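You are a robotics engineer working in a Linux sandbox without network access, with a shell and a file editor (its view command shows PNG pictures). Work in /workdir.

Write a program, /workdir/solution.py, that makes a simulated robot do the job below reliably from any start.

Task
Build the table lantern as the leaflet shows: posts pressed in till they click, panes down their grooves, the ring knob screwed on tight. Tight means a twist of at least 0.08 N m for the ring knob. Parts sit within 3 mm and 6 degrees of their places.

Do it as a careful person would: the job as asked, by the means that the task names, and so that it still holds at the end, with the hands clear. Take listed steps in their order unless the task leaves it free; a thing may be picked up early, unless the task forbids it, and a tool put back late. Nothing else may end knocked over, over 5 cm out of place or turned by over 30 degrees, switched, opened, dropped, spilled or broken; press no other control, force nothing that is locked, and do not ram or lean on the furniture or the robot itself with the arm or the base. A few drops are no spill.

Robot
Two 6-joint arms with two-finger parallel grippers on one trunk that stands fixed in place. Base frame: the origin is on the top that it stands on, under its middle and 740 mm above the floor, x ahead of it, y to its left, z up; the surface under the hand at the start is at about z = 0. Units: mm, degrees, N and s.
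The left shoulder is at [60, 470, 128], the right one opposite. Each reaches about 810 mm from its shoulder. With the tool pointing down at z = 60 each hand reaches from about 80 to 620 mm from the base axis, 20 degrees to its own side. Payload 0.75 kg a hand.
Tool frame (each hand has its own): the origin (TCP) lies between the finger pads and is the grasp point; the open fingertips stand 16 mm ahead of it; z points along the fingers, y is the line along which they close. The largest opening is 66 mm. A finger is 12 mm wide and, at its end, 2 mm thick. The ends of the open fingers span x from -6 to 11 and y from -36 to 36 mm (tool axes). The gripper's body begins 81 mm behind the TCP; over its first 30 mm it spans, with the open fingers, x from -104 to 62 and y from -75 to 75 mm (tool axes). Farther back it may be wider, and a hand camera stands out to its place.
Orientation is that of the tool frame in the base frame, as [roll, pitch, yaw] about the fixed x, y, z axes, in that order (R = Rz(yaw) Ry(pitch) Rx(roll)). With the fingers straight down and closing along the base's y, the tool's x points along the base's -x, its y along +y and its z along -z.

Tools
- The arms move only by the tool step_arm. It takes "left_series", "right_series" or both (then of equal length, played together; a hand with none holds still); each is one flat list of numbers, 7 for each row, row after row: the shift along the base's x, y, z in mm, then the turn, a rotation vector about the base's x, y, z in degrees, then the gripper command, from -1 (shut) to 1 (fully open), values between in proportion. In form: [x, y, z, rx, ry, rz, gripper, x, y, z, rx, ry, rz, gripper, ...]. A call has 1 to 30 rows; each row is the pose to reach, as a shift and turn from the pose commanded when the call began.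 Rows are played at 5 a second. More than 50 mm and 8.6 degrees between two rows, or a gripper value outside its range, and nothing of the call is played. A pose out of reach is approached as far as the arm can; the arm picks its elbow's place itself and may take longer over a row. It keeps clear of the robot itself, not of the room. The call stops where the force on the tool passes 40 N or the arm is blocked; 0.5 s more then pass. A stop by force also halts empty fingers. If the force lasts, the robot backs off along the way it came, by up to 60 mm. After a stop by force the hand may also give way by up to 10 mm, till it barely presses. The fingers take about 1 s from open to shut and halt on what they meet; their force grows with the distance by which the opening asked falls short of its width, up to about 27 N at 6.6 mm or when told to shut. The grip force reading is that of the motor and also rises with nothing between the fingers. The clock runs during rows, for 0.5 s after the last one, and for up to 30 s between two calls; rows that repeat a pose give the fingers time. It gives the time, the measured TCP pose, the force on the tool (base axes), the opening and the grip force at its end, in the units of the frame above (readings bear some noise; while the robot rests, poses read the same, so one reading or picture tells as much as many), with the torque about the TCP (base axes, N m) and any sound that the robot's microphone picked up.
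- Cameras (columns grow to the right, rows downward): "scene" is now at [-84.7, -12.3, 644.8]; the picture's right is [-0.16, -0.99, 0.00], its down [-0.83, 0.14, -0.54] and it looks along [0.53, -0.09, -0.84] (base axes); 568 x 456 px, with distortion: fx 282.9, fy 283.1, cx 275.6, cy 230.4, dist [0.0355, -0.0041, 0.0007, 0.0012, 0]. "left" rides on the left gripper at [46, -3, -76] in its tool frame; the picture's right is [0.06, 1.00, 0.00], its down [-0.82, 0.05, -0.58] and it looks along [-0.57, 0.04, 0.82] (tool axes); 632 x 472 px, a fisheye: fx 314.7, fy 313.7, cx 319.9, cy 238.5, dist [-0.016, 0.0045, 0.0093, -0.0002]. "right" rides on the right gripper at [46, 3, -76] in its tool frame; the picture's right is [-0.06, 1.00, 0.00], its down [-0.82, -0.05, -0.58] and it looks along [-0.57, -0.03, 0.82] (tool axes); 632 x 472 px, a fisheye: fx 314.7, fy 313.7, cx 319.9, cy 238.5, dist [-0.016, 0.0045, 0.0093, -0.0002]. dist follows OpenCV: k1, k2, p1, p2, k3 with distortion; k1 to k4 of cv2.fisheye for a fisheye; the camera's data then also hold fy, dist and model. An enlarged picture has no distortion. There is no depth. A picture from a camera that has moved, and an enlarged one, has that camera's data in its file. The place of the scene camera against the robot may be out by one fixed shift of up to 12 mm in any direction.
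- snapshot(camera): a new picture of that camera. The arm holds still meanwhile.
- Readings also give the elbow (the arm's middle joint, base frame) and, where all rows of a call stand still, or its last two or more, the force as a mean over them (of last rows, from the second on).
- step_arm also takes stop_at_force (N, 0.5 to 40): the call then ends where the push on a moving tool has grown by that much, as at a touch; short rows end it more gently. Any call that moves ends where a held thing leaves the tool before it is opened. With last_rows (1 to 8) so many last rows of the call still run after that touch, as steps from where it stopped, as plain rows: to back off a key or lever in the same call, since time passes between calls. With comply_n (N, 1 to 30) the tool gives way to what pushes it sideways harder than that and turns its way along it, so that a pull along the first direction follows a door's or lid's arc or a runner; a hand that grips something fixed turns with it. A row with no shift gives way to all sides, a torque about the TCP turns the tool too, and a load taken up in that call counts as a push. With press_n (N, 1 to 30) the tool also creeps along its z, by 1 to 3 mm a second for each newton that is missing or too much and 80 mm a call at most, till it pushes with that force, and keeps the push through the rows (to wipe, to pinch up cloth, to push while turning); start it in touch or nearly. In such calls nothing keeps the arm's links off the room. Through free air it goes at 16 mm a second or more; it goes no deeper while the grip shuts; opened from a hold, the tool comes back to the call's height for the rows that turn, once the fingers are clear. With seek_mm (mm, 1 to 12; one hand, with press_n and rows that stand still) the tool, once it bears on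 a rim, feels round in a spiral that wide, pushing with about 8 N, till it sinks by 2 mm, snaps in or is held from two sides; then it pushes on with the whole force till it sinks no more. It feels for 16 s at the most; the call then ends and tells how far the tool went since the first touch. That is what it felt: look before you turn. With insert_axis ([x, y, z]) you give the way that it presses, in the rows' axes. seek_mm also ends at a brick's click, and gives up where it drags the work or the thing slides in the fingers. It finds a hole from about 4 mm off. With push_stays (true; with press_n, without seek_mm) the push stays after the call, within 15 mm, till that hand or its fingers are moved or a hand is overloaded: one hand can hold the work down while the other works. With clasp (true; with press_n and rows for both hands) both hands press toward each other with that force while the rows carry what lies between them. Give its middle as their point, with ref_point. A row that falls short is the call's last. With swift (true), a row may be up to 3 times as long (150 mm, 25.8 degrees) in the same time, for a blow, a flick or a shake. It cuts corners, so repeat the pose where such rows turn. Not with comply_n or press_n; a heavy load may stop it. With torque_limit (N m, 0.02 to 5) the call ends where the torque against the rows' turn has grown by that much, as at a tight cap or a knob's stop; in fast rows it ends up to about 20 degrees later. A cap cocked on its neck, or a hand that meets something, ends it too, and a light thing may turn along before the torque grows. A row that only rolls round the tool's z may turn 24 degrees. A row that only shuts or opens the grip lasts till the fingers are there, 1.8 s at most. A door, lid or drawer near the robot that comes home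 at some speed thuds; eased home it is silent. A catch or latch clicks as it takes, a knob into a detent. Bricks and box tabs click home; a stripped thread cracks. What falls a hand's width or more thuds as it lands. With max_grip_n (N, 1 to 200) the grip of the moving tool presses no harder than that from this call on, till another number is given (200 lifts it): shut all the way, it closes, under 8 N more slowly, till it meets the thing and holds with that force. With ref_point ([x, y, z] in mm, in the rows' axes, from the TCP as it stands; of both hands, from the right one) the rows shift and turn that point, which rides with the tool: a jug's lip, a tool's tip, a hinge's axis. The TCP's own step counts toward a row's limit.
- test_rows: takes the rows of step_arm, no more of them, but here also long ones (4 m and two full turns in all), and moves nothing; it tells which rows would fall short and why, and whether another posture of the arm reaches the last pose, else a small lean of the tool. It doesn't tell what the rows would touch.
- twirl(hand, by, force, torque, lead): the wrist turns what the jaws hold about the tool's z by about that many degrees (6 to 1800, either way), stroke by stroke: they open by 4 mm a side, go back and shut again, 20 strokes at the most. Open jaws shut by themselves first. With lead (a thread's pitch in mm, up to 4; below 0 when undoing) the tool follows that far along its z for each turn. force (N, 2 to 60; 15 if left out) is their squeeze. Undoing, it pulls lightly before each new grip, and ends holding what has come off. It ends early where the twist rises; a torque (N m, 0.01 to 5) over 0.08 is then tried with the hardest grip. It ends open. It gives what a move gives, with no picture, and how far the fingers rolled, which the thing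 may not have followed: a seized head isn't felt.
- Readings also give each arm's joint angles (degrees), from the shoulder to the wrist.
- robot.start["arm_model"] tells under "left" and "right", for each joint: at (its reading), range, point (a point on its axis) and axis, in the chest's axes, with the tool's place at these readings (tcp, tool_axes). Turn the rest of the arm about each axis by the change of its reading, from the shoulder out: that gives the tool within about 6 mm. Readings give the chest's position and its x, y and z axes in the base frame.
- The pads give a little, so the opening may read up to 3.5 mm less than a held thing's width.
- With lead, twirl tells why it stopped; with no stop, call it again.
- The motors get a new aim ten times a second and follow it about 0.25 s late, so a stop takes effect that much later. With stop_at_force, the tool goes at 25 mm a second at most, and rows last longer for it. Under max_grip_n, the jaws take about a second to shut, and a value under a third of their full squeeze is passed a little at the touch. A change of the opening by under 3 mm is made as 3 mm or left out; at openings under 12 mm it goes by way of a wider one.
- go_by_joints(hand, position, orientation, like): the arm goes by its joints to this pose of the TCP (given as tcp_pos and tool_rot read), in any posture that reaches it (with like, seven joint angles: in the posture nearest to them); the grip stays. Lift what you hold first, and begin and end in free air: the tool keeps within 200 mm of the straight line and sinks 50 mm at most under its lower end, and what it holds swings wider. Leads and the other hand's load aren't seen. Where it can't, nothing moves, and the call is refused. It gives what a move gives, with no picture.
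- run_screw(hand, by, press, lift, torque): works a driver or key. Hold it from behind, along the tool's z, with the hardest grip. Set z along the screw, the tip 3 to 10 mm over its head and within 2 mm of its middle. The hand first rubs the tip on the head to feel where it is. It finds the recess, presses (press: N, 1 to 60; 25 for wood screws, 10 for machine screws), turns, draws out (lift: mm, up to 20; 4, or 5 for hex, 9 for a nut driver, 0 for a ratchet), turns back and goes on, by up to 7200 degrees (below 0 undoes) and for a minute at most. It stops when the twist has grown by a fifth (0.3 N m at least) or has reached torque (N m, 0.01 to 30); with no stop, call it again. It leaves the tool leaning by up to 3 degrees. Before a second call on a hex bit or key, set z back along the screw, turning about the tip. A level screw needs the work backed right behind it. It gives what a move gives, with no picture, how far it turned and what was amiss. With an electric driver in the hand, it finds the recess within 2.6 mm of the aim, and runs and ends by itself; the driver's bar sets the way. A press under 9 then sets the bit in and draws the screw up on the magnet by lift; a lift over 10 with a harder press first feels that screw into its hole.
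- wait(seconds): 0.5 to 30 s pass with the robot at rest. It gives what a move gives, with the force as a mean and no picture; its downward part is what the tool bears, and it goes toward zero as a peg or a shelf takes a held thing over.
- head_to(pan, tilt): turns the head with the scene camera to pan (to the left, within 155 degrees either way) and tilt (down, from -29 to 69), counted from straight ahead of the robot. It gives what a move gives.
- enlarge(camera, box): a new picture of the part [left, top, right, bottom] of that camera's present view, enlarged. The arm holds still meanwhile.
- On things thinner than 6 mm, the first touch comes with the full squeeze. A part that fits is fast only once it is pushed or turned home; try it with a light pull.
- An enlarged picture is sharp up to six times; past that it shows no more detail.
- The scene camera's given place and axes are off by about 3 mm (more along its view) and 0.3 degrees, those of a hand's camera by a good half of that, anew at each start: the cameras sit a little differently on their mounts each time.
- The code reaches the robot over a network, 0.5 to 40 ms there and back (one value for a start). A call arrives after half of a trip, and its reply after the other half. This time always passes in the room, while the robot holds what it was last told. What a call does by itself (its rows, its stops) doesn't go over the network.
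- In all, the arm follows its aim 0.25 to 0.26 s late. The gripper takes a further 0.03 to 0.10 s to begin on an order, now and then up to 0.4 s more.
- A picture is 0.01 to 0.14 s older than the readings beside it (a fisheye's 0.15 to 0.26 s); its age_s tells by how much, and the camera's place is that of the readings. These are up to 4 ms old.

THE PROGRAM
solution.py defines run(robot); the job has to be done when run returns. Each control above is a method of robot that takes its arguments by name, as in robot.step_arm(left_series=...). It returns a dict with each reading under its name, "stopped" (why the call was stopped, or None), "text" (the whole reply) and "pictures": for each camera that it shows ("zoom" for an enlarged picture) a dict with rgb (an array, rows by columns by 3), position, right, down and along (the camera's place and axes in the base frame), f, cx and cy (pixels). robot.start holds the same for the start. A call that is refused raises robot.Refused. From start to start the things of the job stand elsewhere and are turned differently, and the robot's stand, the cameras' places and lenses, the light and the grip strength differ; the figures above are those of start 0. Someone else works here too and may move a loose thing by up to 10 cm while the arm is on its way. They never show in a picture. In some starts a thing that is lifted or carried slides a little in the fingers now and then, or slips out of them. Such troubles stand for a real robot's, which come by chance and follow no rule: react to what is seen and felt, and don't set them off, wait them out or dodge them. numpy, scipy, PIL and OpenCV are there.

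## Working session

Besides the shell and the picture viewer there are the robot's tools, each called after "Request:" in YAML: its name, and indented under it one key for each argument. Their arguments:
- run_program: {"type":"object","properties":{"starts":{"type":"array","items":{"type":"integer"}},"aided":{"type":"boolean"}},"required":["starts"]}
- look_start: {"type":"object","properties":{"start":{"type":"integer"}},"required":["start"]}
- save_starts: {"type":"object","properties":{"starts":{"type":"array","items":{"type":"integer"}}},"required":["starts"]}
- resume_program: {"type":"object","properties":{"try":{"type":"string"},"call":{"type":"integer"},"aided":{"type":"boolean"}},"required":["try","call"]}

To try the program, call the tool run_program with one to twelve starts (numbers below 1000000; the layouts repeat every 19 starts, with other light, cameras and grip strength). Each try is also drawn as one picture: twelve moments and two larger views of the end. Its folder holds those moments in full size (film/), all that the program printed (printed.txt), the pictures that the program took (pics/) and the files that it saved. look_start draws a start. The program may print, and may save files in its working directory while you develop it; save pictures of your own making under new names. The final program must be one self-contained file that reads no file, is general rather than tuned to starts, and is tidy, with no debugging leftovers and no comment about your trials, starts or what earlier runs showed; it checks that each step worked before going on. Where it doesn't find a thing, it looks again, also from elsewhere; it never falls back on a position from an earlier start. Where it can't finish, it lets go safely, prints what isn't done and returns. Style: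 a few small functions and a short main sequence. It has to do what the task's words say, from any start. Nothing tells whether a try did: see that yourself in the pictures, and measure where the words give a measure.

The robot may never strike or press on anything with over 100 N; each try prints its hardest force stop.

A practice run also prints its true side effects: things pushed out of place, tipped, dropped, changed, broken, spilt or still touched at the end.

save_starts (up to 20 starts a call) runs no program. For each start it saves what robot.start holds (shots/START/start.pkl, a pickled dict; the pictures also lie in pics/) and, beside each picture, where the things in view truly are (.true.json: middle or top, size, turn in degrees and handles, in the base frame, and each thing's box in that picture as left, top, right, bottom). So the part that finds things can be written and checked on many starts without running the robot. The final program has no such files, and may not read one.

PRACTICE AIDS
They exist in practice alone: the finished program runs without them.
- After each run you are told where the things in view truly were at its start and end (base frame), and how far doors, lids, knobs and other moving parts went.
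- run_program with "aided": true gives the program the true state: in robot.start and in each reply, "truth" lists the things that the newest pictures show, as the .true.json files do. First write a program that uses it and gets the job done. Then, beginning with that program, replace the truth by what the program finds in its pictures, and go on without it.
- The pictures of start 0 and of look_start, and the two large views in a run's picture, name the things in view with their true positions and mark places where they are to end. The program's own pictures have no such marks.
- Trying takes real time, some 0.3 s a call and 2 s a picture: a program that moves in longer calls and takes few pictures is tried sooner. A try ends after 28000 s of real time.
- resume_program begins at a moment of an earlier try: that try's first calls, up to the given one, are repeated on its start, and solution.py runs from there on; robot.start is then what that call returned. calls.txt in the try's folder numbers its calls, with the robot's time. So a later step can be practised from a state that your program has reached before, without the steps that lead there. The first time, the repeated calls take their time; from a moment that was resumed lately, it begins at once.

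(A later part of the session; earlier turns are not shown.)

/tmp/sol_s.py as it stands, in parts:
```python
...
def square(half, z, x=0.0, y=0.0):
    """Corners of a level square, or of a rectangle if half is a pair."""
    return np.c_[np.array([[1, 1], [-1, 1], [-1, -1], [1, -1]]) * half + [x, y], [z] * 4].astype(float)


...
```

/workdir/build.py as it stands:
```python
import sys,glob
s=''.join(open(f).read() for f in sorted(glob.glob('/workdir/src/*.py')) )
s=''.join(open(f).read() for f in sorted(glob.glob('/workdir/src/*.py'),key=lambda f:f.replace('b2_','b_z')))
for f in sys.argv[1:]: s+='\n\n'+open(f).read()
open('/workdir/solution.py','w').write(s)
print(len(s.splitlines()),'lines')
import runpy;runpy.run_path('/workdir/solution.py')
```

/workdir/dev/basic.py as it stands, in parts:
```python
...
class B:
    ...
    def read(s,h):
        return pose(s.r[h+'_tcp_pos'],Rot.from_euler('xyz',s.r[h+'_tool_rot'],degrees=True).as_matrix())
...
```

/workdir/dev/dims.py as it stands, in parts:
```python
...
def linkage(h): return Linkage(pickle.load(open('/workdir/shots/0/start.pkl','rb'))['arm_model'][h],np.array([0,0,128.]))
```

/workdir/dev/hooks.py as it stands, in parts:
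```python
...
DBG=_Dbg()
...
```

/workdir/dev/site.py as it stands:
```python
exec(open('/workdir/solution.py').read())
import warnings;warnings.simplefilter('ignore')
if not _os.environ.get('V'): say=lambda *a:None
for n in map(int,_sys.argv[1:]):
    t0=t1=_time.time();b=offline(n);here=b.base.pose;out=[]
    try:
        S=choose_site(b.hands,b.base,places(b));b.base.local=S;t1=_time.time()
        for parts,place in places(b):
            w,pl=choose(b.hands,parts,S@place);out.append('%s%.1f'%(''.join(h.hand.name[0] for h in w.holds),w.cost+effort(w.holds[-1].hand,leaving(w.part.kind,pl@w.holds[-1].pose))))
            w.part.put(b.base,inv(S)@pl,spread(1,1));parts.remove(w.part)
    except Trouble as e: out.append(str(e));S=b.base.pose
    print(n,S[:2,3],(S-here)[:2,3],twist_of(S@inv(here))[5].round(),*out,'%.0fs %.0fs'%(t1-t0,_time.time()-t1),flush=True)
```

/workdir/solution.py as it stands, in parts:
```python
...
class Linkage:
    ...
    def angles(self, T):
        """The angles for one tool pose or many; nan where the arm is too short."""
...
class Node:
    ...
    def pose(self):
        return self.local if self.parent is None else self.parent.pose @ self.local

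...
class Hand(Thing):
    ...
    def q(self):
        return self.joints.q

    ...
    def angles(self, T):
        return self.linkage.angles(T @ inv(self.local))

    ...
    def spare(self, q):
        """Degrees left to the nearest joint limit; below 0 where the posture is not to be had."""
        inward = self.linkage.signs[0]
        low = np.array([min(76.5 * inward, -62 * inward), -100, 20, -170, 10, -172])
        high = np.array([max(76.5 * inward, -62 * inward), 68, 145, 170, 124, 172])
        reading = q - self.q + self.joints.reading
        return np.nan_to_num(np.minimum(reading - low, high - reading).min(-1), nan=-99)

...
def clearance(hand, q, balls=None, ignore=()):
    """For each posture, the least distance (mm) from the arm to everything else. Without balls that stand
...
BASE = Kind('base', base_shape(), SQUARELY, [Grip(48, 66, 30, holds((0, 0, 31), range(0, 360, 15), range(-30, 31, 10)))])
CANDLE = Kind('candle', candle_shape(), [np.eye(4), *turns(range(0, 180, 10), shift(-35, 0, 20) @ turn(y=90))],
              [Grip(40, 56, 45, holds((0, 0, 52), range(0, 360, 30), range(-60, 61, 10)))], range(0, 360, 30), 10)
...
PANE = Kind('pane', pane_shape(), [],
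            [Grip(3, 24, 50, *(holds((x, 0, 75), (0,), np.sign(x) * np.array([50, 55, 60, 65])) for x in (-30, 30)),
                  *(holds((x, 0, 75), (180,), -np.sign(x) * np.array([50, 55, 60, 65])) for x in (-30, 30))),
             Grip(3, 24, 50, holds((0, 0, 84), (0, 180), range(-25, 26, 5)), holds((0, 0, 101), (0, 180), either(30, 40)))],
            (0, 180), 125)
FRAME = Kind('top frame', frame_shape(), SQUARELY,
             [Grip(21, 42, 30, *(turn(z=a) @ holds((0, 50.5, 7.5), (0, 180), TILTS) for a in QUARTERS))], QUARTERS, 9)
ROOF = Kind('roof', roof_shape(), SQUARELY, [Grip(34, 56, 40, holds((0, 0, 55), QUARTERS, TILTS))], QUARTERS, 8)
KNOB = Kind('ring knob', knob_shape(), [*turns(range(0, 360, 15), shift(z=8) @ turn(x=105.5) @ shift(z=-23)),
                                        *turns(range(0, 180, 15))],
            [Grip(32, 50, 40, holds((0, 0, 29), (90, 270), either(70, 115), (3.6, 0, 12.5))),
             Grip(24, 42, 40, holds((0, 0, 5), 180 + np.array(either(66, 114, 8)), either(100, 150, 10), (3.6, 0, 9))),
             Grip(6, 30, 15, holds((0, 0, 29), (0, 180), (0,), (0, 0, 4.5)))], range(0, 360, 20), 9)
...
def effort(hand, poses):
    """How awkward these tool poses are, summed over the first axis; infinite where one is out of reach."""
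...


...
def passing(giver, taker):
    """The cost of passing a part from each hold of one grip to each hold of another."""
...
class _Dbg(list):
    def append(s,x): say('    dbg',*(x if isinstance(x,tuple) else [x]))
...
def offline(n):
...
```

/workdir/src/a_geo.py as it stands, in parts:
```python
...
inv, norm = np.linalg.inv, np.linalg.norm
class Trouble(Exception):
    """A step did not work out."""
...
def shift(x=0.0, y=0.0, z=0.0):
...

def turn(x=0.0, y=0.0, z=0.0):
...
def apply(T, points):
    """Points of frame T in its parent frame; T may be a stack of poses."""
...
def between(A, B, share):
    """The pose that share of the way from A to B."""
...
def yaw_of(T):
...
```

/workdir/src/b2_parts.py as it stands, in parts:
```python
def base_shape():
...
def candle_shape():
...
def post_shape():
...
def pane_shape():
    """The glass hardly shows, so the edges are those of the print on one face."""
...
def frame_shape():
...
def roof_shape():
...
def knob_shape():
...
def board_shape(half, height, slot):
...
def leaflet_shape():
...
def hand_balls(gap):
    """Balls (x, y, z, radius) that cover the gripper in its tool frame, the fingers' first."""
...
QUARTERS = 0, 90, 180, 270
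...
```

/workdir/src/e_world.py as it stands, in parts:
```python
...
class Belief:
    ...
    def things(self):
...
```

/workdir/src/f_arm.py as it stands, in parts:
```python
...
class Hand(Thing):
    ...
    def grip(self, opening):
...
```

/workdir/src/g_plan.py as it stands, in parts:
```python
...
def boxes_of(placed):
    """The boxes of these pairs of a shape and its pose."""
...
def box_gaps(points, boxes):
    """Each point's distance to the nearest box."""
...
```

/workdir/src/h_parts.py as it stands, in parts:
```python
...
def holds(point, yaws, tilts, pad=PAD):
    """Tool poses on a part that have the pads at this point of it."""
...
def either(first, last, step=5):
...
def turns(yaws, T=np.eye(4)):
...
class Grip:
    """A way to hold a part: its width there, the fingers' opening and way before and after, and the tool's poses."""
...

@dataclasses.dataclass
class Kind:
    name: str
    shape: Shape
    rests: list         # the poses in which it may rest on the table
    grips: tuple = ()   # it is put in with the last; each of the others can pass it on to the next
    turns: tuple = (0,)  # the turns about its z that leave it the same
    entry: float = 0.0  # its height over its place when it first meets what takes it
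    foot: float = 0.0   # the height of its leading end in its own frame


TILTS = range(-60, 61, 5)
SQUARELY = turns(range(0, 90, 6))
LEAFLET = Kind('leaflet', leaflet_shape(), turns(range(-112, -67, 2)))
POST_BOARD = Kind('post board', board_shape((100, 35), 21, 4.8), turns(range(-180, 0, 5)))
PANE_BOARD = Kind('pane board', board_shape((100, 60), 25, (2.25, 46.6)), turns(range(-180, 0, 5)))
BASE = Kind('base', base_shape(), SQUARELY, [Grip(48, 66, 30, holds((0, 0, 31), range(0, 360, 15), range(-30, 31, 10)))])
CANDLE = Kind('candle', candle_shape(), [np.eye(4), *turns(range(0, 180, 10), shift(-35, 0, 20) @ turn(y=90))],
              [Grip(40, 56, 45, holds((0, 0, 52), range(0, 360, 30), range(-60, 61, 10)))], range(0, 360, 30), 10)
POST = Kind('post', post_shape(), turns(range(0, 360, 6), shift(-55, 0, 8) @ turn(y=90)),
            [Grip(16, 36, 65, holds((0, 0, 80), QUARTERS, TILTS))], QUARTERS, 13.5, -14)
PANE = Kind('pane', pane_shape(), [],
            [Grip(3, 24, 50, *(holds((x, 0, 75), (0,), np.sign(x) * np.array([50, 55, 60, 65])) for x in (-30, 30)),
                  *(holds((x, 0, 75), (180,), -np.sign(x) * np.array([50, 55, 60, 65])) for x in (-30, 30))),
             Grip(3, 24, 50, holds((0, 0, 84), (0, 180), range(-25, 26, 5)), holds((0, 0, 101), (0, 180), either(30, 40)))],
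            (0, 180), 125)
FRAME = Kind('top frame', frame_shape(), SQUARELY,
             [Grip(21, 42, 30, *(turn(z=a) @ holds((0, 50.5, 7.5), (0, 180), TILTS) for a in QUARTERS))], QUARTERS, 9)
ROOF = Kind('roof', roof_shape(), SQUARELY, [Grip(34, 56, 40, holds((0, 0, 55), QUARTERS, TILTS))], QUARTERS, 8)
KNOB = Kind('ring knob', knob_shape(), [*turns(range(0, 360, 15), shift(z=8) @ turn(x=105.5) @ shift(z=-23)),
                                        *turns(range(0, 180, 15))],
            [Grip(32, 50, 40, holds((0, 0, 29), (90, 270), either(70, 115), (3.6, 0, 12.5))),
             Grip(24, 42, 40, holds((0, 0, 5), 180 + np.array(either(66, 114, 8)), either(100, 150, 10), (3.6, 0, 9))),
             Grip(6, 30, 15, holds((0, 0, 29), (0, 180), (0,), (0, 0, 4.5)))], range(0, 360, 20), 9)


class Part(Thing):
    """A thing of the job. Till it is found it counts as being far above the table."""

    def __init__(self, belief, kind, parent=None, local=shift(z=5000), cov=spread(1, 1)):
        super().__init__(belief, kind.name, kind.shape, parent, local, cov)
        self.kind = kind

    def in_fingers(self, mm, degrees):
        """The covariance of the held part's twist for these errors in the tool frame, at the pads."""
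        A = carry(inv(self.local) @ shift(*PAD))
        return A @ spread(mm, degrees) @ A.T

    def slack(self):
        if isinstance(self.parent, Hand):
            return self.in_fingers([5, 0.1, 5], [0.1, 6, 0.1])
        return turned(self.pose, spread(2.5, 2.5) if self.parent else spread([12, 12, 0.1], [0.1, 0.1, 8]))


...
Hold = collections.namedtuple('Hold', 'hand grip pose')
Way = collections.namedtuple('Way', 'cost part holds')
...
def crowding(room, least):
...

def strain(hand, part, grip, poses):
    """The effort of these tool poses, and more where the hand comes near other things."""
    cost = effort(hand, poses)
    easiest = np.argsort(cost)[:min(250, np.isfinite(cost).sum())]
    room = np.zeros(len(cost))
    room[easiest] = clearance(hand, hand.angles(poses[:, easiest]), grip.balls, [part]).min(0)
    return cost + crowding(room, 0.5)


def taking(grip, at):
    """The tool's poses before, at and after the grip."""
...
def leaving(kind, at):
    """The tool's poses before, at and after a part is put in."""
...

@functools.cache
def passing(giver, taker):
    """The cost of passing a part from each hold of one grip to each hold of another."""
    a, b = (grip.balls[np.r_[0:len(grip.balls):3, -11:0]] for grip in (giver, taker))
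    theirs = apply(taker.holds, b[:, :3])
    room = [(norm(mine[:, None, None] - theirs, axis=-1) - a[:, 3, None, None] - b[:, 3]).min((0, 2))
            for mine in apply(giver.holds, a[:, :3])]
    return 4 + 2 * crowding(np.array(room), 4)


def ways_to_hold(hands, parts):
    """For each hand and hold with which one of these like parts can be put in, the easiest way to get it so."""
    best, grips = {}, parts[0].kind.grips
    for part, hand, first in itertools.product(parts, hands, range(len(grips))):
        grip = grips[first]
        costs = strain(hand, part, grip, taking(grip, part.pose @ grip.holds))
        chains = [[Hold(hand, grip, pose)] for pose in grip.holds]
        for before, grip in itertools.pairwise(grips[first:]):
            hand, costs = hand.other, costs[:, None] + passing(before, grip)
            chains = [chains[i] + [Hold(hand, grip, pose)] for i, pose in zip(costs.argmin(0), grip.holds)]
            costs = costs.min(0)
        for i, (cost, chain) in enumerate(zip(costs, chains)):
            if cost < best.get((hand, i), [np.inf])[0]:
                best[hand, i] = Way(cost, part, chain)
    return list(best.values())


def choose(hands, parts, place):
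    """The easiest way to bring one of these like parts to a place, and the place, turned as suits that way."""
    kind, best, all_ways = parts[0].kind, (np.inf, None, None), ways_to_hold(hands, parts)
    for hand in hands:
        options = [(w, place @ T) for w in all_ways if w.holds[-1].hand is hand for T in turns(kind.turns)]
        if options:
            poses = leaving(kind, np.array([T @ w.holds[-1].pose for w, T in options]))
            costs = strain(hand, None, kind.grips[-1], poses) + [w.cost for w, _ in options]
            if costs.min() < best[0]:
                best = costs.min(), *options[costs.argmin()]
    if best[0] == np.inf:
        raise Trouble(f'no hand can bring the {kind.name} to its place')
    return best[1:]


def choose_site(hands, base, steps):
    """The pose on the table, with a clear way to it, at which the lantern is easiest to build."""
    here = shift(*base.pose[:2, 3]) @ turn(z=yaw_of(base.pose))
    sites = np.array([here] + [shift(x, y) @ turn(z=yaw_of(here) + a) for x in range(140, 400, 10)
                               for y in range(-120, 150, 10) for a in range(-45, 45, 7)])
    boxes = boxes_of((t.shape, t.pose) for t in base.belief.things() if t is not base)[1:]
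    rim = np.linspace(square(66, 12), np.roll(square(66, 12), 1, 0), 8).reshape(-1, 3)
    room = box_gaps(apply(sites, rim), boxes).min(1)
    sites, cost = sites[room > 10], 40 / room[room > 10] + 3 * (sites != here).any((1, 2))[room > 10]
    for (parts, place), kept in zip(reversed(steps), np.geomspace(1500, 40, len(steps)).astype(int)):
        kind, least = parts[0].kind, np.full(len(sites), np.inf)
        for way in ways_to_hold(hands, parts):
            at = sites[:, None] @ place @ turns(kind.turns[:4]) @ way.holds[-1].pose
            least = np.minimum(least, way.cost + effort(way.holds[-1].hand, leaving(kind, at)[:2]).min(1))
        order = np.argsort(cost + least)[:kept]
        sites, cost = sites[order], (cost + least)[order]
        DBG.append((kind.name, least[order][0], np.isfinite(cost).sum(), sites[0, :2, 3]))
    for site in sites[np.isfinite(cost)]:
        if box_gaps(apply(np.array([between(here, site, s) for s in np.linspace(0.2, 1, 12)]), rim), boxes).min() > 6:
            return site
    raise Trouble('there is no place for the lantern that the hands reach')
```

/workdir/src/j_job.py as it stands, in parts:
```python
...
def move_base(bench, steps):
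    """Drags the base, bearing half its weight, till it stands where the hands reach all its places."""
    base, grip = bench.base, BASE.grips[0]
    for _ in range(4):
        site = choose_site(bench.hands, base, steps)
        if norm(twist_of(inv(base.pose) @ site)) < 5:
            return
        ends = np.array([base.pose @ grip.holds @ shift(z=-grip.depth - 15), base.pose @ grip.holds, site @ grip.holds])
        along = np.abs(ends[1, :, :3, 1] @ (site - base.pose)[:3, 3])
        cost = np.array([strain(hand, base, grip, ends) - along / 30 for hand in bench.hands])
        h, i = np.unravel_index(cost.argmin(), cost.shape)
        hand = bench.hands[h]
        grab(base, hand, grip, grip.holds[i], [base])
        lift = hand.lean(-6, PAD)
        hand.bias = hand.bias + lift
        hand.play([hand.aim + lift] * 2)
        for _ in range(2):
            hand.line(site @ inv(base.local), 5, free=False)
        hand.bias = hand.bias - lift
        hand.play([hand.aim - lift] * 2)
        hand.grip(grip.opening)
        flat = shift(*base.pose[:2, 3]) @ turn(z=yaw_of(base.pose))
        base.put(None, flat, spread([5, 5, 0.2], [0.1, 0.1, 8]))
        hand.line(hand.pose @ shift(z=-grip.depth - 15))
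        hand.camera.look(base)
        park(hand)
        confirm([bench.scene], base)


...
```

```bash
cd /workdir && export OMP_NUM_THREADS=1 OPENBLAS_NUM_THREADS=1 && python3 - <<'E'
import re
p='src/h_parts.py';s=open(p).read()
s=s.replace('''def strain(hand, part, grip, poses):
    """The effort of these tool poses, and more where the hand comes near other things."""''','''def strain(hand, grip, poses, ignore=()):
    """The effort of these tool poses, and more where the hand comes near other things."""''')
s=s.replace("grip.balls, [part]).min(0)\n    return cost + crowding(room, 0.5)","grip.balls, ignore).min(0)\n    return cost + crowding(room, 0.5)")
s=s.replace('''def ways_to_hold(hands, parts):''','''def ways_to_hold(hands, parts, gone=()):''')
s=s.replace("costs = strain(hand, part, grip, taking(grip, part.pose @ grip.holds))","costs = strain(hand, grip, taking(grip, part.pose @ grip.holds), [part, *gone])")
s=s.replace("strain(hand, None, kind.grips[-1], poses)","strain(hand, kind.grips[-1], poses)")
s=s.replace('''    for (parts, place), kept in zip(reversed(steps), np.geomspace(1500, 40, len(steps)).astype(int)):
        kind, least = parts[0].kind, np.full(len(sites), np.inf)
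        for way in ways_to_hold(hands, parts):''','''    for step, kept in zip(reversed(range(len(steps))), np.geomspace(2500, 100, len(steps)).astype(int)):
        parts, place = steps[step]
        kind, least = parts[0].kind, np.full(len(sites), np.inf)
        for way in ways_to_hold(hands, parts, [base, *(p for earlier, _ in steps[:step] for p in earlier)]):''')
open(p,'w').write(s)
p='src/j_job.py';s=open(p).read()
s=s.replace("strain(hand, base, grip, ends)","strain(hand, grip, ends, [base])")
open(p,'w').write(s)
E
python3 build.py dev/hooks.py; (python3 dev/site.py 0 1 2 3 4 5 6 8 9 > /tmp/a.txt 2>&1 & python3 dev/site.py 10 11 12 13 14 15 16 17 18 >/tmp/b.txt 2>&1; wait); cat /tmp/a.txt /tmp/b.txt
```

```text
1577 lines
0 [290.  60.] [-17.  96.] 4.0 r3.0 l2.0 l1.4 l1.8 l1.5 l1.1 l1.6 l1.9 l2.5 r3.8 r4.4 rl7.5 10s 7s
1 [260. -10.] [ 42. -24.] 11.0 r1.4 l4.3 l2.9 l3.7 l2.9 l1.8 l2.2 no hand can bring the pane to its place 6s 3s
2 [280. 120.] [-5. 25.] -45.0 r5.4 l5.1 l7.2 l10.6 no hand can bring the post to its place 5s 0s
3 [280.  60.] [68. 34.] 39.0 r2.9 l2.1 l2.1 l2.1 l3.1 l1.8 l2.0 l1.6 l1.1 r4.1 r3.0 rl7.5 8s 5s
4 [240.   0.] [ 83. -11.] -38.0 r3.7 l4.9 l3.5 l6.0 l6.0 l1.9 l2.7 l6.4 l4.1 r3.3 r2.7 lr10.8 6s 4s
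5 [305.  98.] [0. 0.] 0.0 r3.5 l1.5 l1.8 l1.5 l1.4 l1.4 l1.6 l1.2 l1.1 l4.5 r5.1 rl8.5 11s 7s
6 [280.  70.] [-22. -34.] -31.0 l2.0 l1.9 l2.3 l1.6 l1.4 l1.2 l1.7 l1.9 l1.3 r4.7 r3.5 rl7.5 7s 6s
8 [270.  60.] [ 60. 103.] -45.0 r2.0 l2.2 l2.8 l4.8 l7.8 l1.8 l1.1 l1.8 l2.0 r4.6 r3.3 rl7.6 7s 4s
9 [270.  10.] [-87.  55.] -45.0 r3.2 l3.2 l2.2 l3.0 l2.0 l2.9 lr12.6 l1.7 l1.9 r2.7 r2.3 rl12.1 7s 5s
10 [215. -37.] [0. 0.] 0.0 there is no place for the lantern that the hands reach 0s 7s
11 [280.  70.] [-49. -27.] -38.0 r2.5 l3.6 l4.0 l4.0 l3.8 l2.0 l1.6 l1.3 l1.5 l4.1 r3.4 rl7.6 8s 4s
12 [280.  30.] [-89.  53.] -17.0 r1.7 l2.1 l2.4 l1.3 l1.8 l1.9 l1.4 l2.0 l4.4 r2.9 r2.3 rl8.7 11s 7s
13 [280.  60.] [-36.  50.] -3.0 r2.6 l2.1 l3.0 l3.3 l3.4 l1.6 l1.2 l1.7 l2.1 r4.7 r3.1 rl7.4 6s 5s
14 [270. -10.] [-105.  -27.] -31.0 r1.6 l3.7 l2.3 l3.7 l3.8 l1.7 l2.1 lr12.2 l4.5 r2.6 r1.9 rlr21.0 8s 6s
15 [290.  60.] [-71.  10.] 4.0 r1.9 l2.2 l1.6 l2.3 l1.9 l1.2 l1.6 l2.1 l1.5 r3.9 r3.1 rl8.0 8s 5s
16 [290.  60.] [82. 11.] -45.0 r3.1 l2.1 l2.2 l1.6 l1.9 l2.3 l1.5 l1.4 l1.6 r4.8 r3.3 rl12.4 7s 5s
17 [240.  60.] [59. 25.] 25.0 r2.7 l2.4 l3.0 l2.8 l3.0 l1.6 l2.8 l2.4 l1.4 r3.4 r3.5 rl12.0 7s 5s
18 [287. -36.] [0. 0.] -0.0 there is no place for the lantern that the hands reach 0s 8s
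```

```bash
cd /workdir && export OMP_NUM_THREADS=1 OPENBLAS_NUM_THREADS=1 && cat > /tmp/t1.py <<'E'
exec(open('/workdir/solution.py').read())
import warnings;warnings.simplefilter('ignore')
for n in (1,10,18,7,14,4,16,17):
    b=offline(n)
    print('L',n)
    for parts,gone in ((b.panes,b.posts+[b.base]),([b.knob],[p for p in b.parts if p.kind in (ROOF,FRAME,CANDLE,BASE)]),([b.candle],[b.base])):
      if parts is b.panes and n not in (1,10,18): continue
      for part in parts:
        o=[]
        for gi,g in enumerate(part.kind.grips):
            for h in b.hands:
                ps=taking(g,part.pose@g.holds);e=effort(h,ps);c=strain(h,g,ps,[part]+gone)
                o.append(f'{h.name[0]}{gi}:{np.isfinite(e).sum()}/{np.isfinite(c).sum()}({c.min():.1f})')
        print('  ',part.name,part.pose[:2,3],*o)
for k in (PANE,KNOB):
    for a,c in itertools.combinations(k.grips,2):
        P=passing(a,c);print(k.name,P.shape,np.isfinite(P).sum(),np.isfinite(P).any(1).sum(),np.isfinite(P).any(0).sum(),P.min())
E
python3 /tmp/t1.py
```

```text
L 1
   pane [319.1 328.9] l0:0/0(inf) r0:0/0(inf) l1:30/30(0.8) r1:0/0(inf)
   pane [313.  279.3] l0:0/0(inf) r0:0/0(inf) l1:34/33(0.8) r1:0/0(inf)
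   pane [306.9 229.6] l0:0/0(inf) r0:0/0(inf) l1:34/33(0.8) r1:0/0(inf)
   pane [300.8 180. ] l0:0/0(inf) r0:0/0(inf) l1:33/33(0.9) r1:0/0(inf)
   ring knob [  95.3 -166.8] l0:0/0(inf) r0:2/2(7.1) l1:0/0(inf) r1:5/0(inf) l2:2/0(inf) r2:0/0(inf)
   candle [ 422. -267.] l0:0/0(inf) r0:130/122(0.4)
L 10
   pane [306.6 248.5] l0:0/0(inf) r0:0/0(inf) l1:34/34(0.7) r1:0/0(inf)
   pane [298.8 199.1] l0:0/0(inf) r0:0/0(inf) l1:34/34(0.8) r1:0/0(inf)
   pane [291.  149.8] l0:0/0(inf) r0:0/0(inf) l1:31/31(0.9) r1:0/0(inf)
   pane [283.2 100.4] l0:0/0(inf) r0:0/0(inf) l1:27/27(1.0) r1:0/0(inf)
   ring knob [ 359.1 -450.8] l0:0/0(inf) r0:20/20(2.2) l1:0/0(inf) r1:76/36(1.6) l2:0/0(inf) r2:2/0(inf)
   candle [ 222. -386.] l0:0/0(inf) r0:58/54(1.5)
L 18
   pane [389.5 285.8] l0:6/6(6.2) r0:0/0(inf) l1:34/34(0.7) r1:0/0(inf)
   pane [399.9 236.9] l0:6/6(5.9) r0:0/0(inf) l1:32/32(0.7) r1:0/0(inf)
   pane [410.3 188. ] l0:5/5(6.0) r0:0/0(inf) l1:30/30(0.8) r1:0/0(inf)
   pane [420.7 139.1] l0:4/4(6.0) r0:0/0(inf) l1:28/28(0.8) r1:0/0(inf)
   ring knob [ 225.1 -425.2] l0:0/0(inf) r0:11/11(3.4) l1:0/0(inf) r1:3/0(inf) l2:0/0(inf) r2:0/0(inf)
   candle [ 209.8 -469.3] l0:0/0(inf) r0:55/2(2.6)
L 7
   ring knob [  22.8 -247.5] l0:0/0(inf) r0:0/0(inf) l1:0/0(inf) r1:6/0(inf) l2:0/0(inf) r2:0/0(inf)
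   candle [ 194. -277.] l0:0/0(inf) r0:79/77(0.9)
L 14
   ring knob [  44.8 -129.9] l0:0/0(inf) r0:6/6(5.7) l1:0/0(inf) r1:0/0(inf) l2:0/0(inf) r2:2/0(inf)
   candle [ 245. -219.] l0:6/6(5.3) r0:101/99(0.6)
L 4
   ring knob [293.7 113. ] l0:20/20(2.1) r0:14/14(3.1) l1:100/20(1.6) r1:0/0(inf) l2:0/0(inf) r2:2/0(inf)
   candle [  98. -161.] l0:6/6(6.2) r0:36/30(2.2)
L 16
   ring knob [ 193.5 -396.8] l0:0/0(inf) r0:0/0(inf) l1:0/0(inf) r1:39/3(6.4) l2:0/0(inf) r2:0/0(inf)
   candle [ 249. -409.] l0:0/0(inf) r0:72/70(1.3)
L 17
   ring knob [ 121.9 -293.3] l0:0/0(inf) r0:0/0(inf) l1:0/0(inf) r1:13/1(5.8) l2:0/0(inf) r2:0/0(inf)
   candle [ 209. -288.] l0:0/0(inf) r0:88/81(0.9)
pane (16, 34) 230 16 34 4.565988767021702
ring knob (40, 168) 3866 40 168 5.283797626833559
ring knob (40, 2) 56 28 2 6.091165264015627
ring knob (168, 2) 336 168 2 5.106804065276325
```

```bash
cd /workdir && export OMP_NUM_THREADS=1 OPENBLAS_NUM_THREADS=1 && cp -r src /tmp/src_v1 && python3 - <<'E'
p='src/h_parts.py';s=open(p).read()
a=s.index('TILTS = range');b=s.index('class Part(Thing)')
s=s[:a]+'''TILTS = range(-60, 61, 5)
SQUARELY = turns(range(0, 90, 6))
KNOB_LYING = shift(0, 5.8, 8) @ turn(x=105.5) @ shift(z=-23)    # with the middle of its ring over the origin
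LEAFLET = Kind('leaflet', leaflet_shape(), turns(range(-112, -67, 2)))
POST_BOARD = Kind('post board', board_shape((100, 35), 21, 4.8), turns(range(-180, 0, 5)))
PANE_BOARD = Kind('pane board', board_shape((100, 60), 25, (2.25, 46.6)), turns(range(-180, 0, 5)))
BASE = Kind('base', base_shape(), SQUARELY, [Grip(48, 66, 30, holds((0, 0, 31), range(0, 360, 15), range(-30, 31, 10)))])
CANDLE = Kind('candle', candle_shape(), [np.eye(4), *turns(range(0, 180, 10), shift(-35, 0, 20) @ turn(y=90))],
              [Grip(40, 60, 45, holds((0, 0, 20), range(0, 360, 30), either(70, 130, 15))),
               Grip(40, 56, 45, holds((0, 0, 52), range(0, 360, 30), range(-60, 61, 10)))], range(0, 360, 30), 10)
POST = Kind('post', post_shape(), turns(range(0, 360, 6), shift(-55, 0, 8) @ turn(y=90)),
            [Grip(16, 36, 45, holds((0, 0, 45), QUARTERS, either(30, 130, 10))),
             Grip(16, 36, 65, holds((0, 0, 80), QUARTERS, TILTS))], QUARTERS, 13.5, -14)
PANE = Kind('pane', pane_shape(), [],
            [Grip(3, 24, 50, *(turn(z=yaw) @ holds((32, 0, 80), (0,), range(0, 70, 5)) @ turn(z=roll)
                               for yaw in (0, 180) for roll in (0, 180))),
             Grip(3, 24, 50, holds((0, 0, 84), (0, 180), range(-25, 26, 5)), holds((0, 0, 101), (0, 180), either(30, 40)),
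                  *(turn(z=yaw) @ holds((15, 0, 101), (0,), range(20, 50, 5)) @ turn(z=roll)
                    for yaw in (0, 180) for roll in (0, 180)))], (0, 180), 125)
FRAME = Kind('top frame', frame_shape(), SQUARELY,
             [Grip(21, 42, 30, *(turn(z=a) @ holds((0, 50.5, 7.5), (0, 180), TILTS) for a in QUARTERS))], QUARTERS, 9)
ROOF = Kind('roof', roof_shape(), SQUARELY, [Grip(34, 56, 40, holds((0, 0, 55), QUARTERS, TILTS))], QUARTERS, 8)
KNOB = Kind('ring knob', knob_shape(), [*turns(range(0, 360, 15), KNOB_LYING), *turns(range(0, 180, 15))],
            [Grip(32, 48, 40, *(inv(KNOB_LYING) @ holds((0, 0, 6.4), np.arange(-36, 37, 12) + yaw, range(-40, 41, 8), (3.6, 0, 12.7))
                                for yaw in (0, 180))),
             Grip(24, 42, 40, holds((0, 0, 5), 180 + np.array(either(66, 114, 8)), either(100, 150, 10), (3.6, 0, 9))),
             Grip(6, 30, 15, holds((0, 0, 29), (0, 180), (0,), (0, 0, 4.5)))], range(0, 360, 20), 9)


'''+s[b:]
s=s.replace("grips: tuple = ()   # it is put in with the last; each of the others can pass it on to the next","grips: tuple = ()   # it is put in with the last of them")
s=s.replace("@dataclasses.dataclass\nclass Kind","@dataclasses.dataclass(eq=False)\nclass Kind")
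a=s.index('@functools.cache\ndef passing')
s=s[:a]+'''@functools.cache
def passing(kind):
    """The cost of passing a part from each of its holds to each other one."""
    few = np.r_[0:len(hand_balls(0)):3, -11:0]
    centres = np.vstack([apply(grip.holds, grip.balls[few, :3]) for grip in kind.grips for few in [np.r_[few, few + len(hand_balls(0))]]])
    return centres
'''
open('/tmp/x.py','w').write(s)
s=s[:a]+'''@functools.cache
def passing(kind):
    """The cost of passing a part from each of its holds to each other one."""
    few = np.r_[0:len(kind.grips[0].balls):3, -11:0]
    centres = np.vstack([apply(grip.holds, grip.balls[few, :3]) for grip in kind.grips])
    radii = kind.grips[0].balls[few, 3]
    room = [((cdist(mine, centres.reshape(-1, 3)) - radii[:, None]).min(0).reshape(-1, len(few)) - radii).min(1)
            for mine in centres]
    return 6 + 2 * crowding(np.array(room), 4)


def ways_to_hold(hands, part, gone=()):
    """For each hand and each hold with which the part can be put in, the easiest way to get it so."""
    options = [(grip, pose) for grip in part.kind.grips for pose in grip.holds]
    count, found = len(part.kind.grips[-1].holds), {hand: [] for hand in hands}
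    for hand in hands:
        if part.hold:
            costs = np.where([hand is part.hold.hand and (pose == part.hold.pose).all() for _, pose in options], 0, np.inf)
        else:
            costs = np.concatenate([strain(hand, grip, taking(grip, part.pose @ grip.holds), [part, *gone])
                                    for grip in part.kind.grips])
        chains = [[Hold(hand, *option)] for option in options]
        for _ in range(3):
            found[hand].append([Way(cost, part, chain) for cost, chain in zip(costs, chains)][-count:])
            hand, costs = hand.other, costs[:, None] + passing(part.kind)
            chains = [chains[i] + [Hold(hand, *option)] for i, option in zip(costs.argmin(0), options)]
            costs = costs.min(0)
    return [min(ways, key=lambda way: way.cost) for hand in hands for ways in zip(*found[hand])]


def choose(hands, parts, place):
    """The easiest way to bring one of these like parts to a place, and the place, turned as suits that way."""
    kind, best = parts[0].kind, (np.inf, None, None)
    ways = [min(ways, key=lambda way: way.cost) for ways in zip(*(ways_to_hold(hands, part) for part in parts))]
    for hand in hands:
        options = [(w, place @ T) for w in ways if w.holds[-1].hand is hand and w.cost < np.inf for T in turns(kind.turns)]
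        if options:
            poses = leaving(kind, np.array([T @ w.holds[-1].pose for w, T in options]))
            costs = strain(hand, kind.grips[-1], poses, parts, [w.cost for w, _ in options])
            if costs.min() < best[0]:
                best = costs.min(), *options[costs.argmin()]
    if best[0] == np.inf:
        raise Trouble(f'no hand can bring the {kind.name} to its place')
    return best[1:]


def choose_site(hands, base, steps):
    """The pose on the table, with a clear way to it, at which the lantern is easiest to build."""
    here = shift(*base.pose[:2, 3]) @ turn(z=yaw_of(base.pose))
    sites = np.array([here] + [shift(x, y) @ turn(z=yaw_of(here) + a) for x in range(140, 400, 10)
                               for y in range(-120, 150, 10) for a in range(-45, 45, 10)])
    boxes = boxes_of((t.shape, t.pose) for t in base.belief.things() if t is not base)[1:]
    rim = np.linspace(square(66, 12), np.roll(square(66, 12), 1, 0), 8).reshape(-1, 3)
    room = box_gaps(apply(sites, rim), boxes).min(1)
    room[0] = max(room[0], 11)
    sites, cost = sites[room > 10], 40 / room[room > 10] + 4 * (sites != here).any((1, 2))[room > 10]
    all_parts = list(dict.fromkeys(part for parts, _ in steps for part in parts))
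    ways = {part: ways_to_hold(hands, part, [base, *(p for p in all_parts[:i] if p.kind is not part.kind)])
            for i, part in enumerate(all_parts)}
    for (parts, place), kept in zip(reversed(steps), np.geomspace(1500, 60, len(steps)).astype(int)):
        kind, least = parts[0].kind, np.full((len(parts), len(sites)), np.inf)
        for alike in zip(*(ways[part] for part in parts)):
            getting, (hand, _, hold) = np.array([[way.cost] for way in alike]), alike[0].holds[-1]
            if (getting < np.minimum(least, 40)).any():
                at = sites[:, None] @ place @ turns(kind.turns[:4]) @ hold
                least = np.minimum(least, getting + effort(hand, leaving(kind, at)[:2]).min(1))
        cost = cost + np.where(least.min(0) < np.inf, least.clip(max=40).mean(0), np.inf)
        order = np.argsort(cost)[:kept]
        sites, cost = sites[order], cost[order]
        DBG.append((kind.name, least[:, order[0]], np.isfinite(cost).sum(), sites[0, :2, 3]))
    for site in sites[np.isfinite(cost)]:
        if box_gaps(apply(np.array([between(here, site, s) for s in np.linspace(0.2, 1, 12)]), rim), boxes).min() > 6:
            return site
    raise Trouble('there is no place for the lantern that the hands reach')
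'''
s=s.replace('''def strain(hand, grip, poses, ignore=()):
    """The effort of these tool poses, and more where the hand comes near other things."""
    cost = effort(hand, poses)''','''def strain(hand, grip, poses, ignore, extra=0.0):
    """The effort of these tool poses, and more where the hand comes near other things."""
    cost = effort(hand, poses) + extra''')
s=s.replace("        self.kind = kind\n","        self.kind, self.hold = kind, None\n")
open(p,'w').write(s)
E
python3 build.py dev/hooks.py; (python3 dev/site.py 0 1 2 3 4 5 6 7 8 9 > /tmp/a.txt 2>&1 & python3 dev/site.py 10 11 12 13 14 15 16 17 18 >/tmp/b.txt 2>&1; wait); cat /tmp/a.txt /tmp/b.txt
```

```text
1591 lines
0 [290.  60.] [-17.  96.] 5.0 r3.0 l2.0 l1.4 l1.8 l1.5 l1.1 l1.6 l1.9 l2.4 r3.8 r4.4 rl9.5 15s 12s
1 [270.  50.] [52. 36.] 35.0 r1.8 l2.6 l3.1 l2.3 l2.7 l1.5 l2.0 l2.7 l1.6 r4.0 r3.1 rl13.4 6s 11s
2 [280.  80.] [ -5. -15.] -25.0 r4.5 l5.2 l6.8 l9.2 lr17.5 l2.1 l1.4 l1.6 l1.7 r4.9 l3.2 rl9.6 5s 11s
3 [280.  60.] [68. 34.] -45.0 r2.8 l2.0 l2.1 l2.1 l3.1 l1.3 l1.8 l2.3 l1.3 r4.1 r3.0 rl9.5 7s 13s
4 [250. -20.] [ 93. -31.] -15.0 r3.7 l5.0 l5.2 l5.5 l6.3 l2.1 l3.2 lr10.8 l3.3 r3.2 r2.4 lr11.1 6s 12s
5 [305.  98.] [0. 0.] 0.0 r3.5 l1.5 l1.8 l1.5 l1.4 l1.4 l1.6 l1.2 l1.1 l4.5 r5.1 rl10.5 6s 13s
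6 [302. 104.] [0. 0.] 0.0 l1.9 l1.5 l1.9 l1.5 l1.5 l1.3 l1.4 l1.6 l0.9 r5.8 r6.4 rl9.3 6s 15s
7 [291.  15.] [0. 0.] 0.0 there is no place for the lantern that the hands reach 0s 6s
8 [270.  60.] [ 60. 103.] -45.0 r2.0 l2.2 l2.8 l4.8 l7.8 l1.8 l1.1 l1.8 l2.0 r4.6 r3.3 rl9.6 7s 12s
9 [280.  20.] [-77.  65.] -35.0 r3.4 l3.0 l2.1 l2.9 l2.0 l2.7 lr11.3 l1.5 l1.8 r2.9 r2.5 rl12.0 7s 14s
10 [210. -10.] [-5. 27.] 35.0 r3.0 l4.6 l3.6 l5.5 l3.4 l3.1 lr11.0 l4.3 l2.1 r3.4 r2.3 rl12.7 13s 10s
11 [280.  70.] [-49. -27.] -35.0 r2.4 l3.6 l4.0 l4.0 l3.8 l2.0 l1.5 l1.3 l1.5 l4.1 r3.4 rl9.6 4s 10s
12 [280.  30.] [-89.  53.] -15.0 r1.6 l2.1 l2.4 l1.3 l1.8 l1.9 l1.4 l2.0 l4.5 r2.9 r2.3 rl10.7 6s 13s
13 [280.  50.] [-36.  40.] -5.0 r2.4 l2.2 l2.5 l3.9 l3.4 l1.8 l1.2 l1.7 l2.2 r4.4 r2.9 rl9.6 6s 13s
14 [300.  60.] [-75.  43.] -25.0 r2.2 l2.1 l2.1 l3.2 l3.6 l1.1 l1.5 l2.0 l1.8 r3.7 r3.7 rl16.6 8s 12s
15 [290.  60.] [-71.  10.] 5.0 r1.9 l2.1 l1.6 l2.3 l1.9 l1.2 l1.6 l2.1 l1.5 r3.9 r3.1 rl10.0 7s 13s
16 [280.  60.] [72. 11.] -45.0 r3.0 l2.0 l2.3 l1.6 l2.0 l2.3 l1.4 l1.4 l1.7 r4.7 r3.2 rl14.0 6s 14s
17 [240.  60.] [59. 25.] 25.0 r2.7 l2.4 l3.0 l2.8 l3.0 l1.6 l2.8 l2.4 l1.4 r3.4 r3.5 rl13.3 7s 11s
18 [280.  60.] [-7. 96.] 35.0 r8.2 l1.6 l2.1 l1.3 l1.8 l1.4 l1.5 l1.9 l2.7 r3.6 r3.3 rl13.6 7s 13s
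```

```bash
cd /workdir && export OMP_NUM_THREADS=1 OPENBLAS_NUM_THREADS=1 && cat > /tmp/t1.py <<'E'
exec(open('/workdir/solution.py').read())
import warnings;warnings.simplefilter('ignore')
print(apply(KNOB_LYING,[0,0,29]))
for n in (7,14,1,16,17,18,9):
    b=offline(n);part=b.knob;gone=[p for p in b.parts if p.kind in (ROOF,FRAME,CANDLE,BASE)]
    print('L',n,apply(part.pose,[0,0,29]),apply(part.pose,[0,0,5]),b.right.linkage.hand)
    for gi,g in enumerate(KNOB.grips[:2]):
        h=b.right;ps=taking(g,part.pose@g.holds);e=effort(h,ps);c=strain(h,g,ps,[part]+gone);q=h.angles(ps);room=clearance(h,q,g.balls,[part]+gone).min(0)
        for i in np.argsort(np.where(np.isfinite(c),c,100+e))[:3 if n==7 else 1]: print('  ',gi,i,'%.1f %.1f room %.1f'%(e[i],c[i],room[i]),q[1,i],'tilt %.0f'%np.degrees(np.arccos(-ps[1,i,2,2])))
E
python3 /tmp/t1.py
```

```text
[0.  0.  6.4]
L 7 [   4.1 -268.3    6.4] [  19.6 -251.1   12.8] 199.7568021369986
   0 0 inf inf room 0.9 [ 104.1   17.1  121.7    1.4   81.2 -178.6] tilt 40
   0 1 inf inf room 1.2 [ 104.3   11.3  126.5    1.3   74.2 -178.4] tilt 32
   0 2 inf inf room 1.6 [ 104.5    5.4  131.6    1.1   67.1 -178.1] tilt 24
   1 159 3.9 inf room -3.4 [ 74.1   2.3 140.   33.3  59.   -8.3] tilt 32
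   1 160 4.3 inf room -3.6 [ 73.3   9.8 133.9  31.6  67.9  -8.8] tilt 40
   1 161 5.1 inf room -3.5 [ 73.3  17.2 127.9  30.1  76.6  -9.2] tilt 48
L 14 [  65.2 -148.9    6.4] [  48.3 -133.2   12.8] 199.7378782304448
   0 9 3.1 5.2 room 1.3 [ 70.9  18.  116.6  30.1  66.1  42.4] tilt 32
   1 0 inf inf room -240.3 [111.6  76.9  92.3 -85.7 147.4 117.8] tilt 145
L 1 [ 110.1 -143.1    6.4] [  97.8 -162.7   12.8] 199.75577588645592
   0 139 2.0 3.7 room 2.2 [ 70.7  10.9 121.4  19.9  52.7  65.9] tilt 16
   1 78 2.0 inf room -2.6 [ 66.9   6.8 129.2  32.4  49.5  -8.2] tilt 24
L 16 [ 172.7 -378.1    6.4] [ 189.9 -393.6   12.8] 199.65835820220497
   0 108 2.5 4.6 room 1.3 [ 37.8   3.8 138.9   1.   69.3   1.2] tilt 32
   1 113 4.5 6.4 room 1.7 [ -3.    7.7 142.   24.2  71.7  28. ] tilt 45
L 17 [ 134.6 -318.2    6.4] [ 124.1 -297.5   12.8] 199.74098227454476
   0 74 1.9 3.8 room 1.7 [ 63.5   0.9 138.6   0.2  64.5   0.4] tilt 24
   1 32 4.1 5.8 room 2.2 [ 74.2  -5.4 142.1  -5.6  59.  137.6] tilt 16
L 18 [ 242.6 -403.5    6.4] [ 228.1 -421.5   12.8] 199.75227157657054
   0 150 1.5 3.2 room 2.2 [ 14.5  -2.  139.3   5.6  58.2  13.9] tilt 16
   1 78 2.3 inf room -2.6 [  2.4  -2.  141.1  13.7  62.5 -51.9] tilt 24
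L 9 [ 133.2 -208.5    6.4] [ 156.3 -210.5   12.8] 199.74068188528844
   0 147 1.6 3.1 room 2.7 [ 70.1  -3.  138.4   9.7  40.  -58.1] tilt 8
   1 121 1.1 2.1 room 5.7 [ 65.7   1.  132.4   5.7  48.2  66.9] tilt 5
```

```bash
cd /workdir && export OMP_NUM_THREADS=1 OPENBLAS_NUM_THREADS=1 && cat > /tmp/t1.py <<'E'
exec(open('/workdir/solution.py').read())
import warnings;warnings.simplefilter('ignore')
b=offline(7);part=b.knob;gone=[p for p in b.parts if p.kind in (ROOF,FRAME,CANDLE,BASE)];h=b.right;g=KNOB.grips[0]
print(h.linkage.low,h.linkage.high)
for yaw in list(range(-48,49,12))+list(range(132,229,12)):
  for t in range(-56,57,8):
    H=inv(KNOB_LYING)@holds((0,0,6.4),[yaw],[t],(3.6,0,12.7));ps=taking(g,part.pose@H);e=effort(h,ps);q=h.angles(ps)
    if h.spare(q).min()>-2: print(yaw,t,e,q[1,0],h.spare(q).T,clearance(h,q,g.balls,[part]+gone).min(0))
E
python3 /tmp/t1.py
```

```text
[-175. -104.    2. -175. -105. -175.] [175.  70. 178. 175. 126. 175.]
48 32 [inf] [ 74.5  -2.  146.8  37.3  54.4  41.2] [[ 3.7 -1.8  0.8]] [1.3]
48 40 [inf] [ 69.1   3.3 145.7  41.7  59.6  32.2] [[ 5.1 -0.7  1.4]] [1.]
48 48 [inf] [ 64.6   9.4 144.1  44.5  64.8  24.9] [[6.9 0.9 2.2]] [-9.4]
48 56 [6.5] [ 61.2  15.8 142.2  46.4  70.1  19.1] [[9.1 2.8 3.3]] [-30.4]
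228 -56 [7.5] [  61.9   14.2  142.7   46.7   70.6 -159.8] [[8.6 2.3 3. ]] [0.6]
228 -48 [inf] [  65.6    7.9  144.5   44.9   65.3 -153.9] [[6.5 0.5 2. ]] [0.7]
228 -40 [inf] [  70.3    2.   146.    42.    59.9 -146.5] [[ 4.8 -1.   1.2]] [0.9]
```

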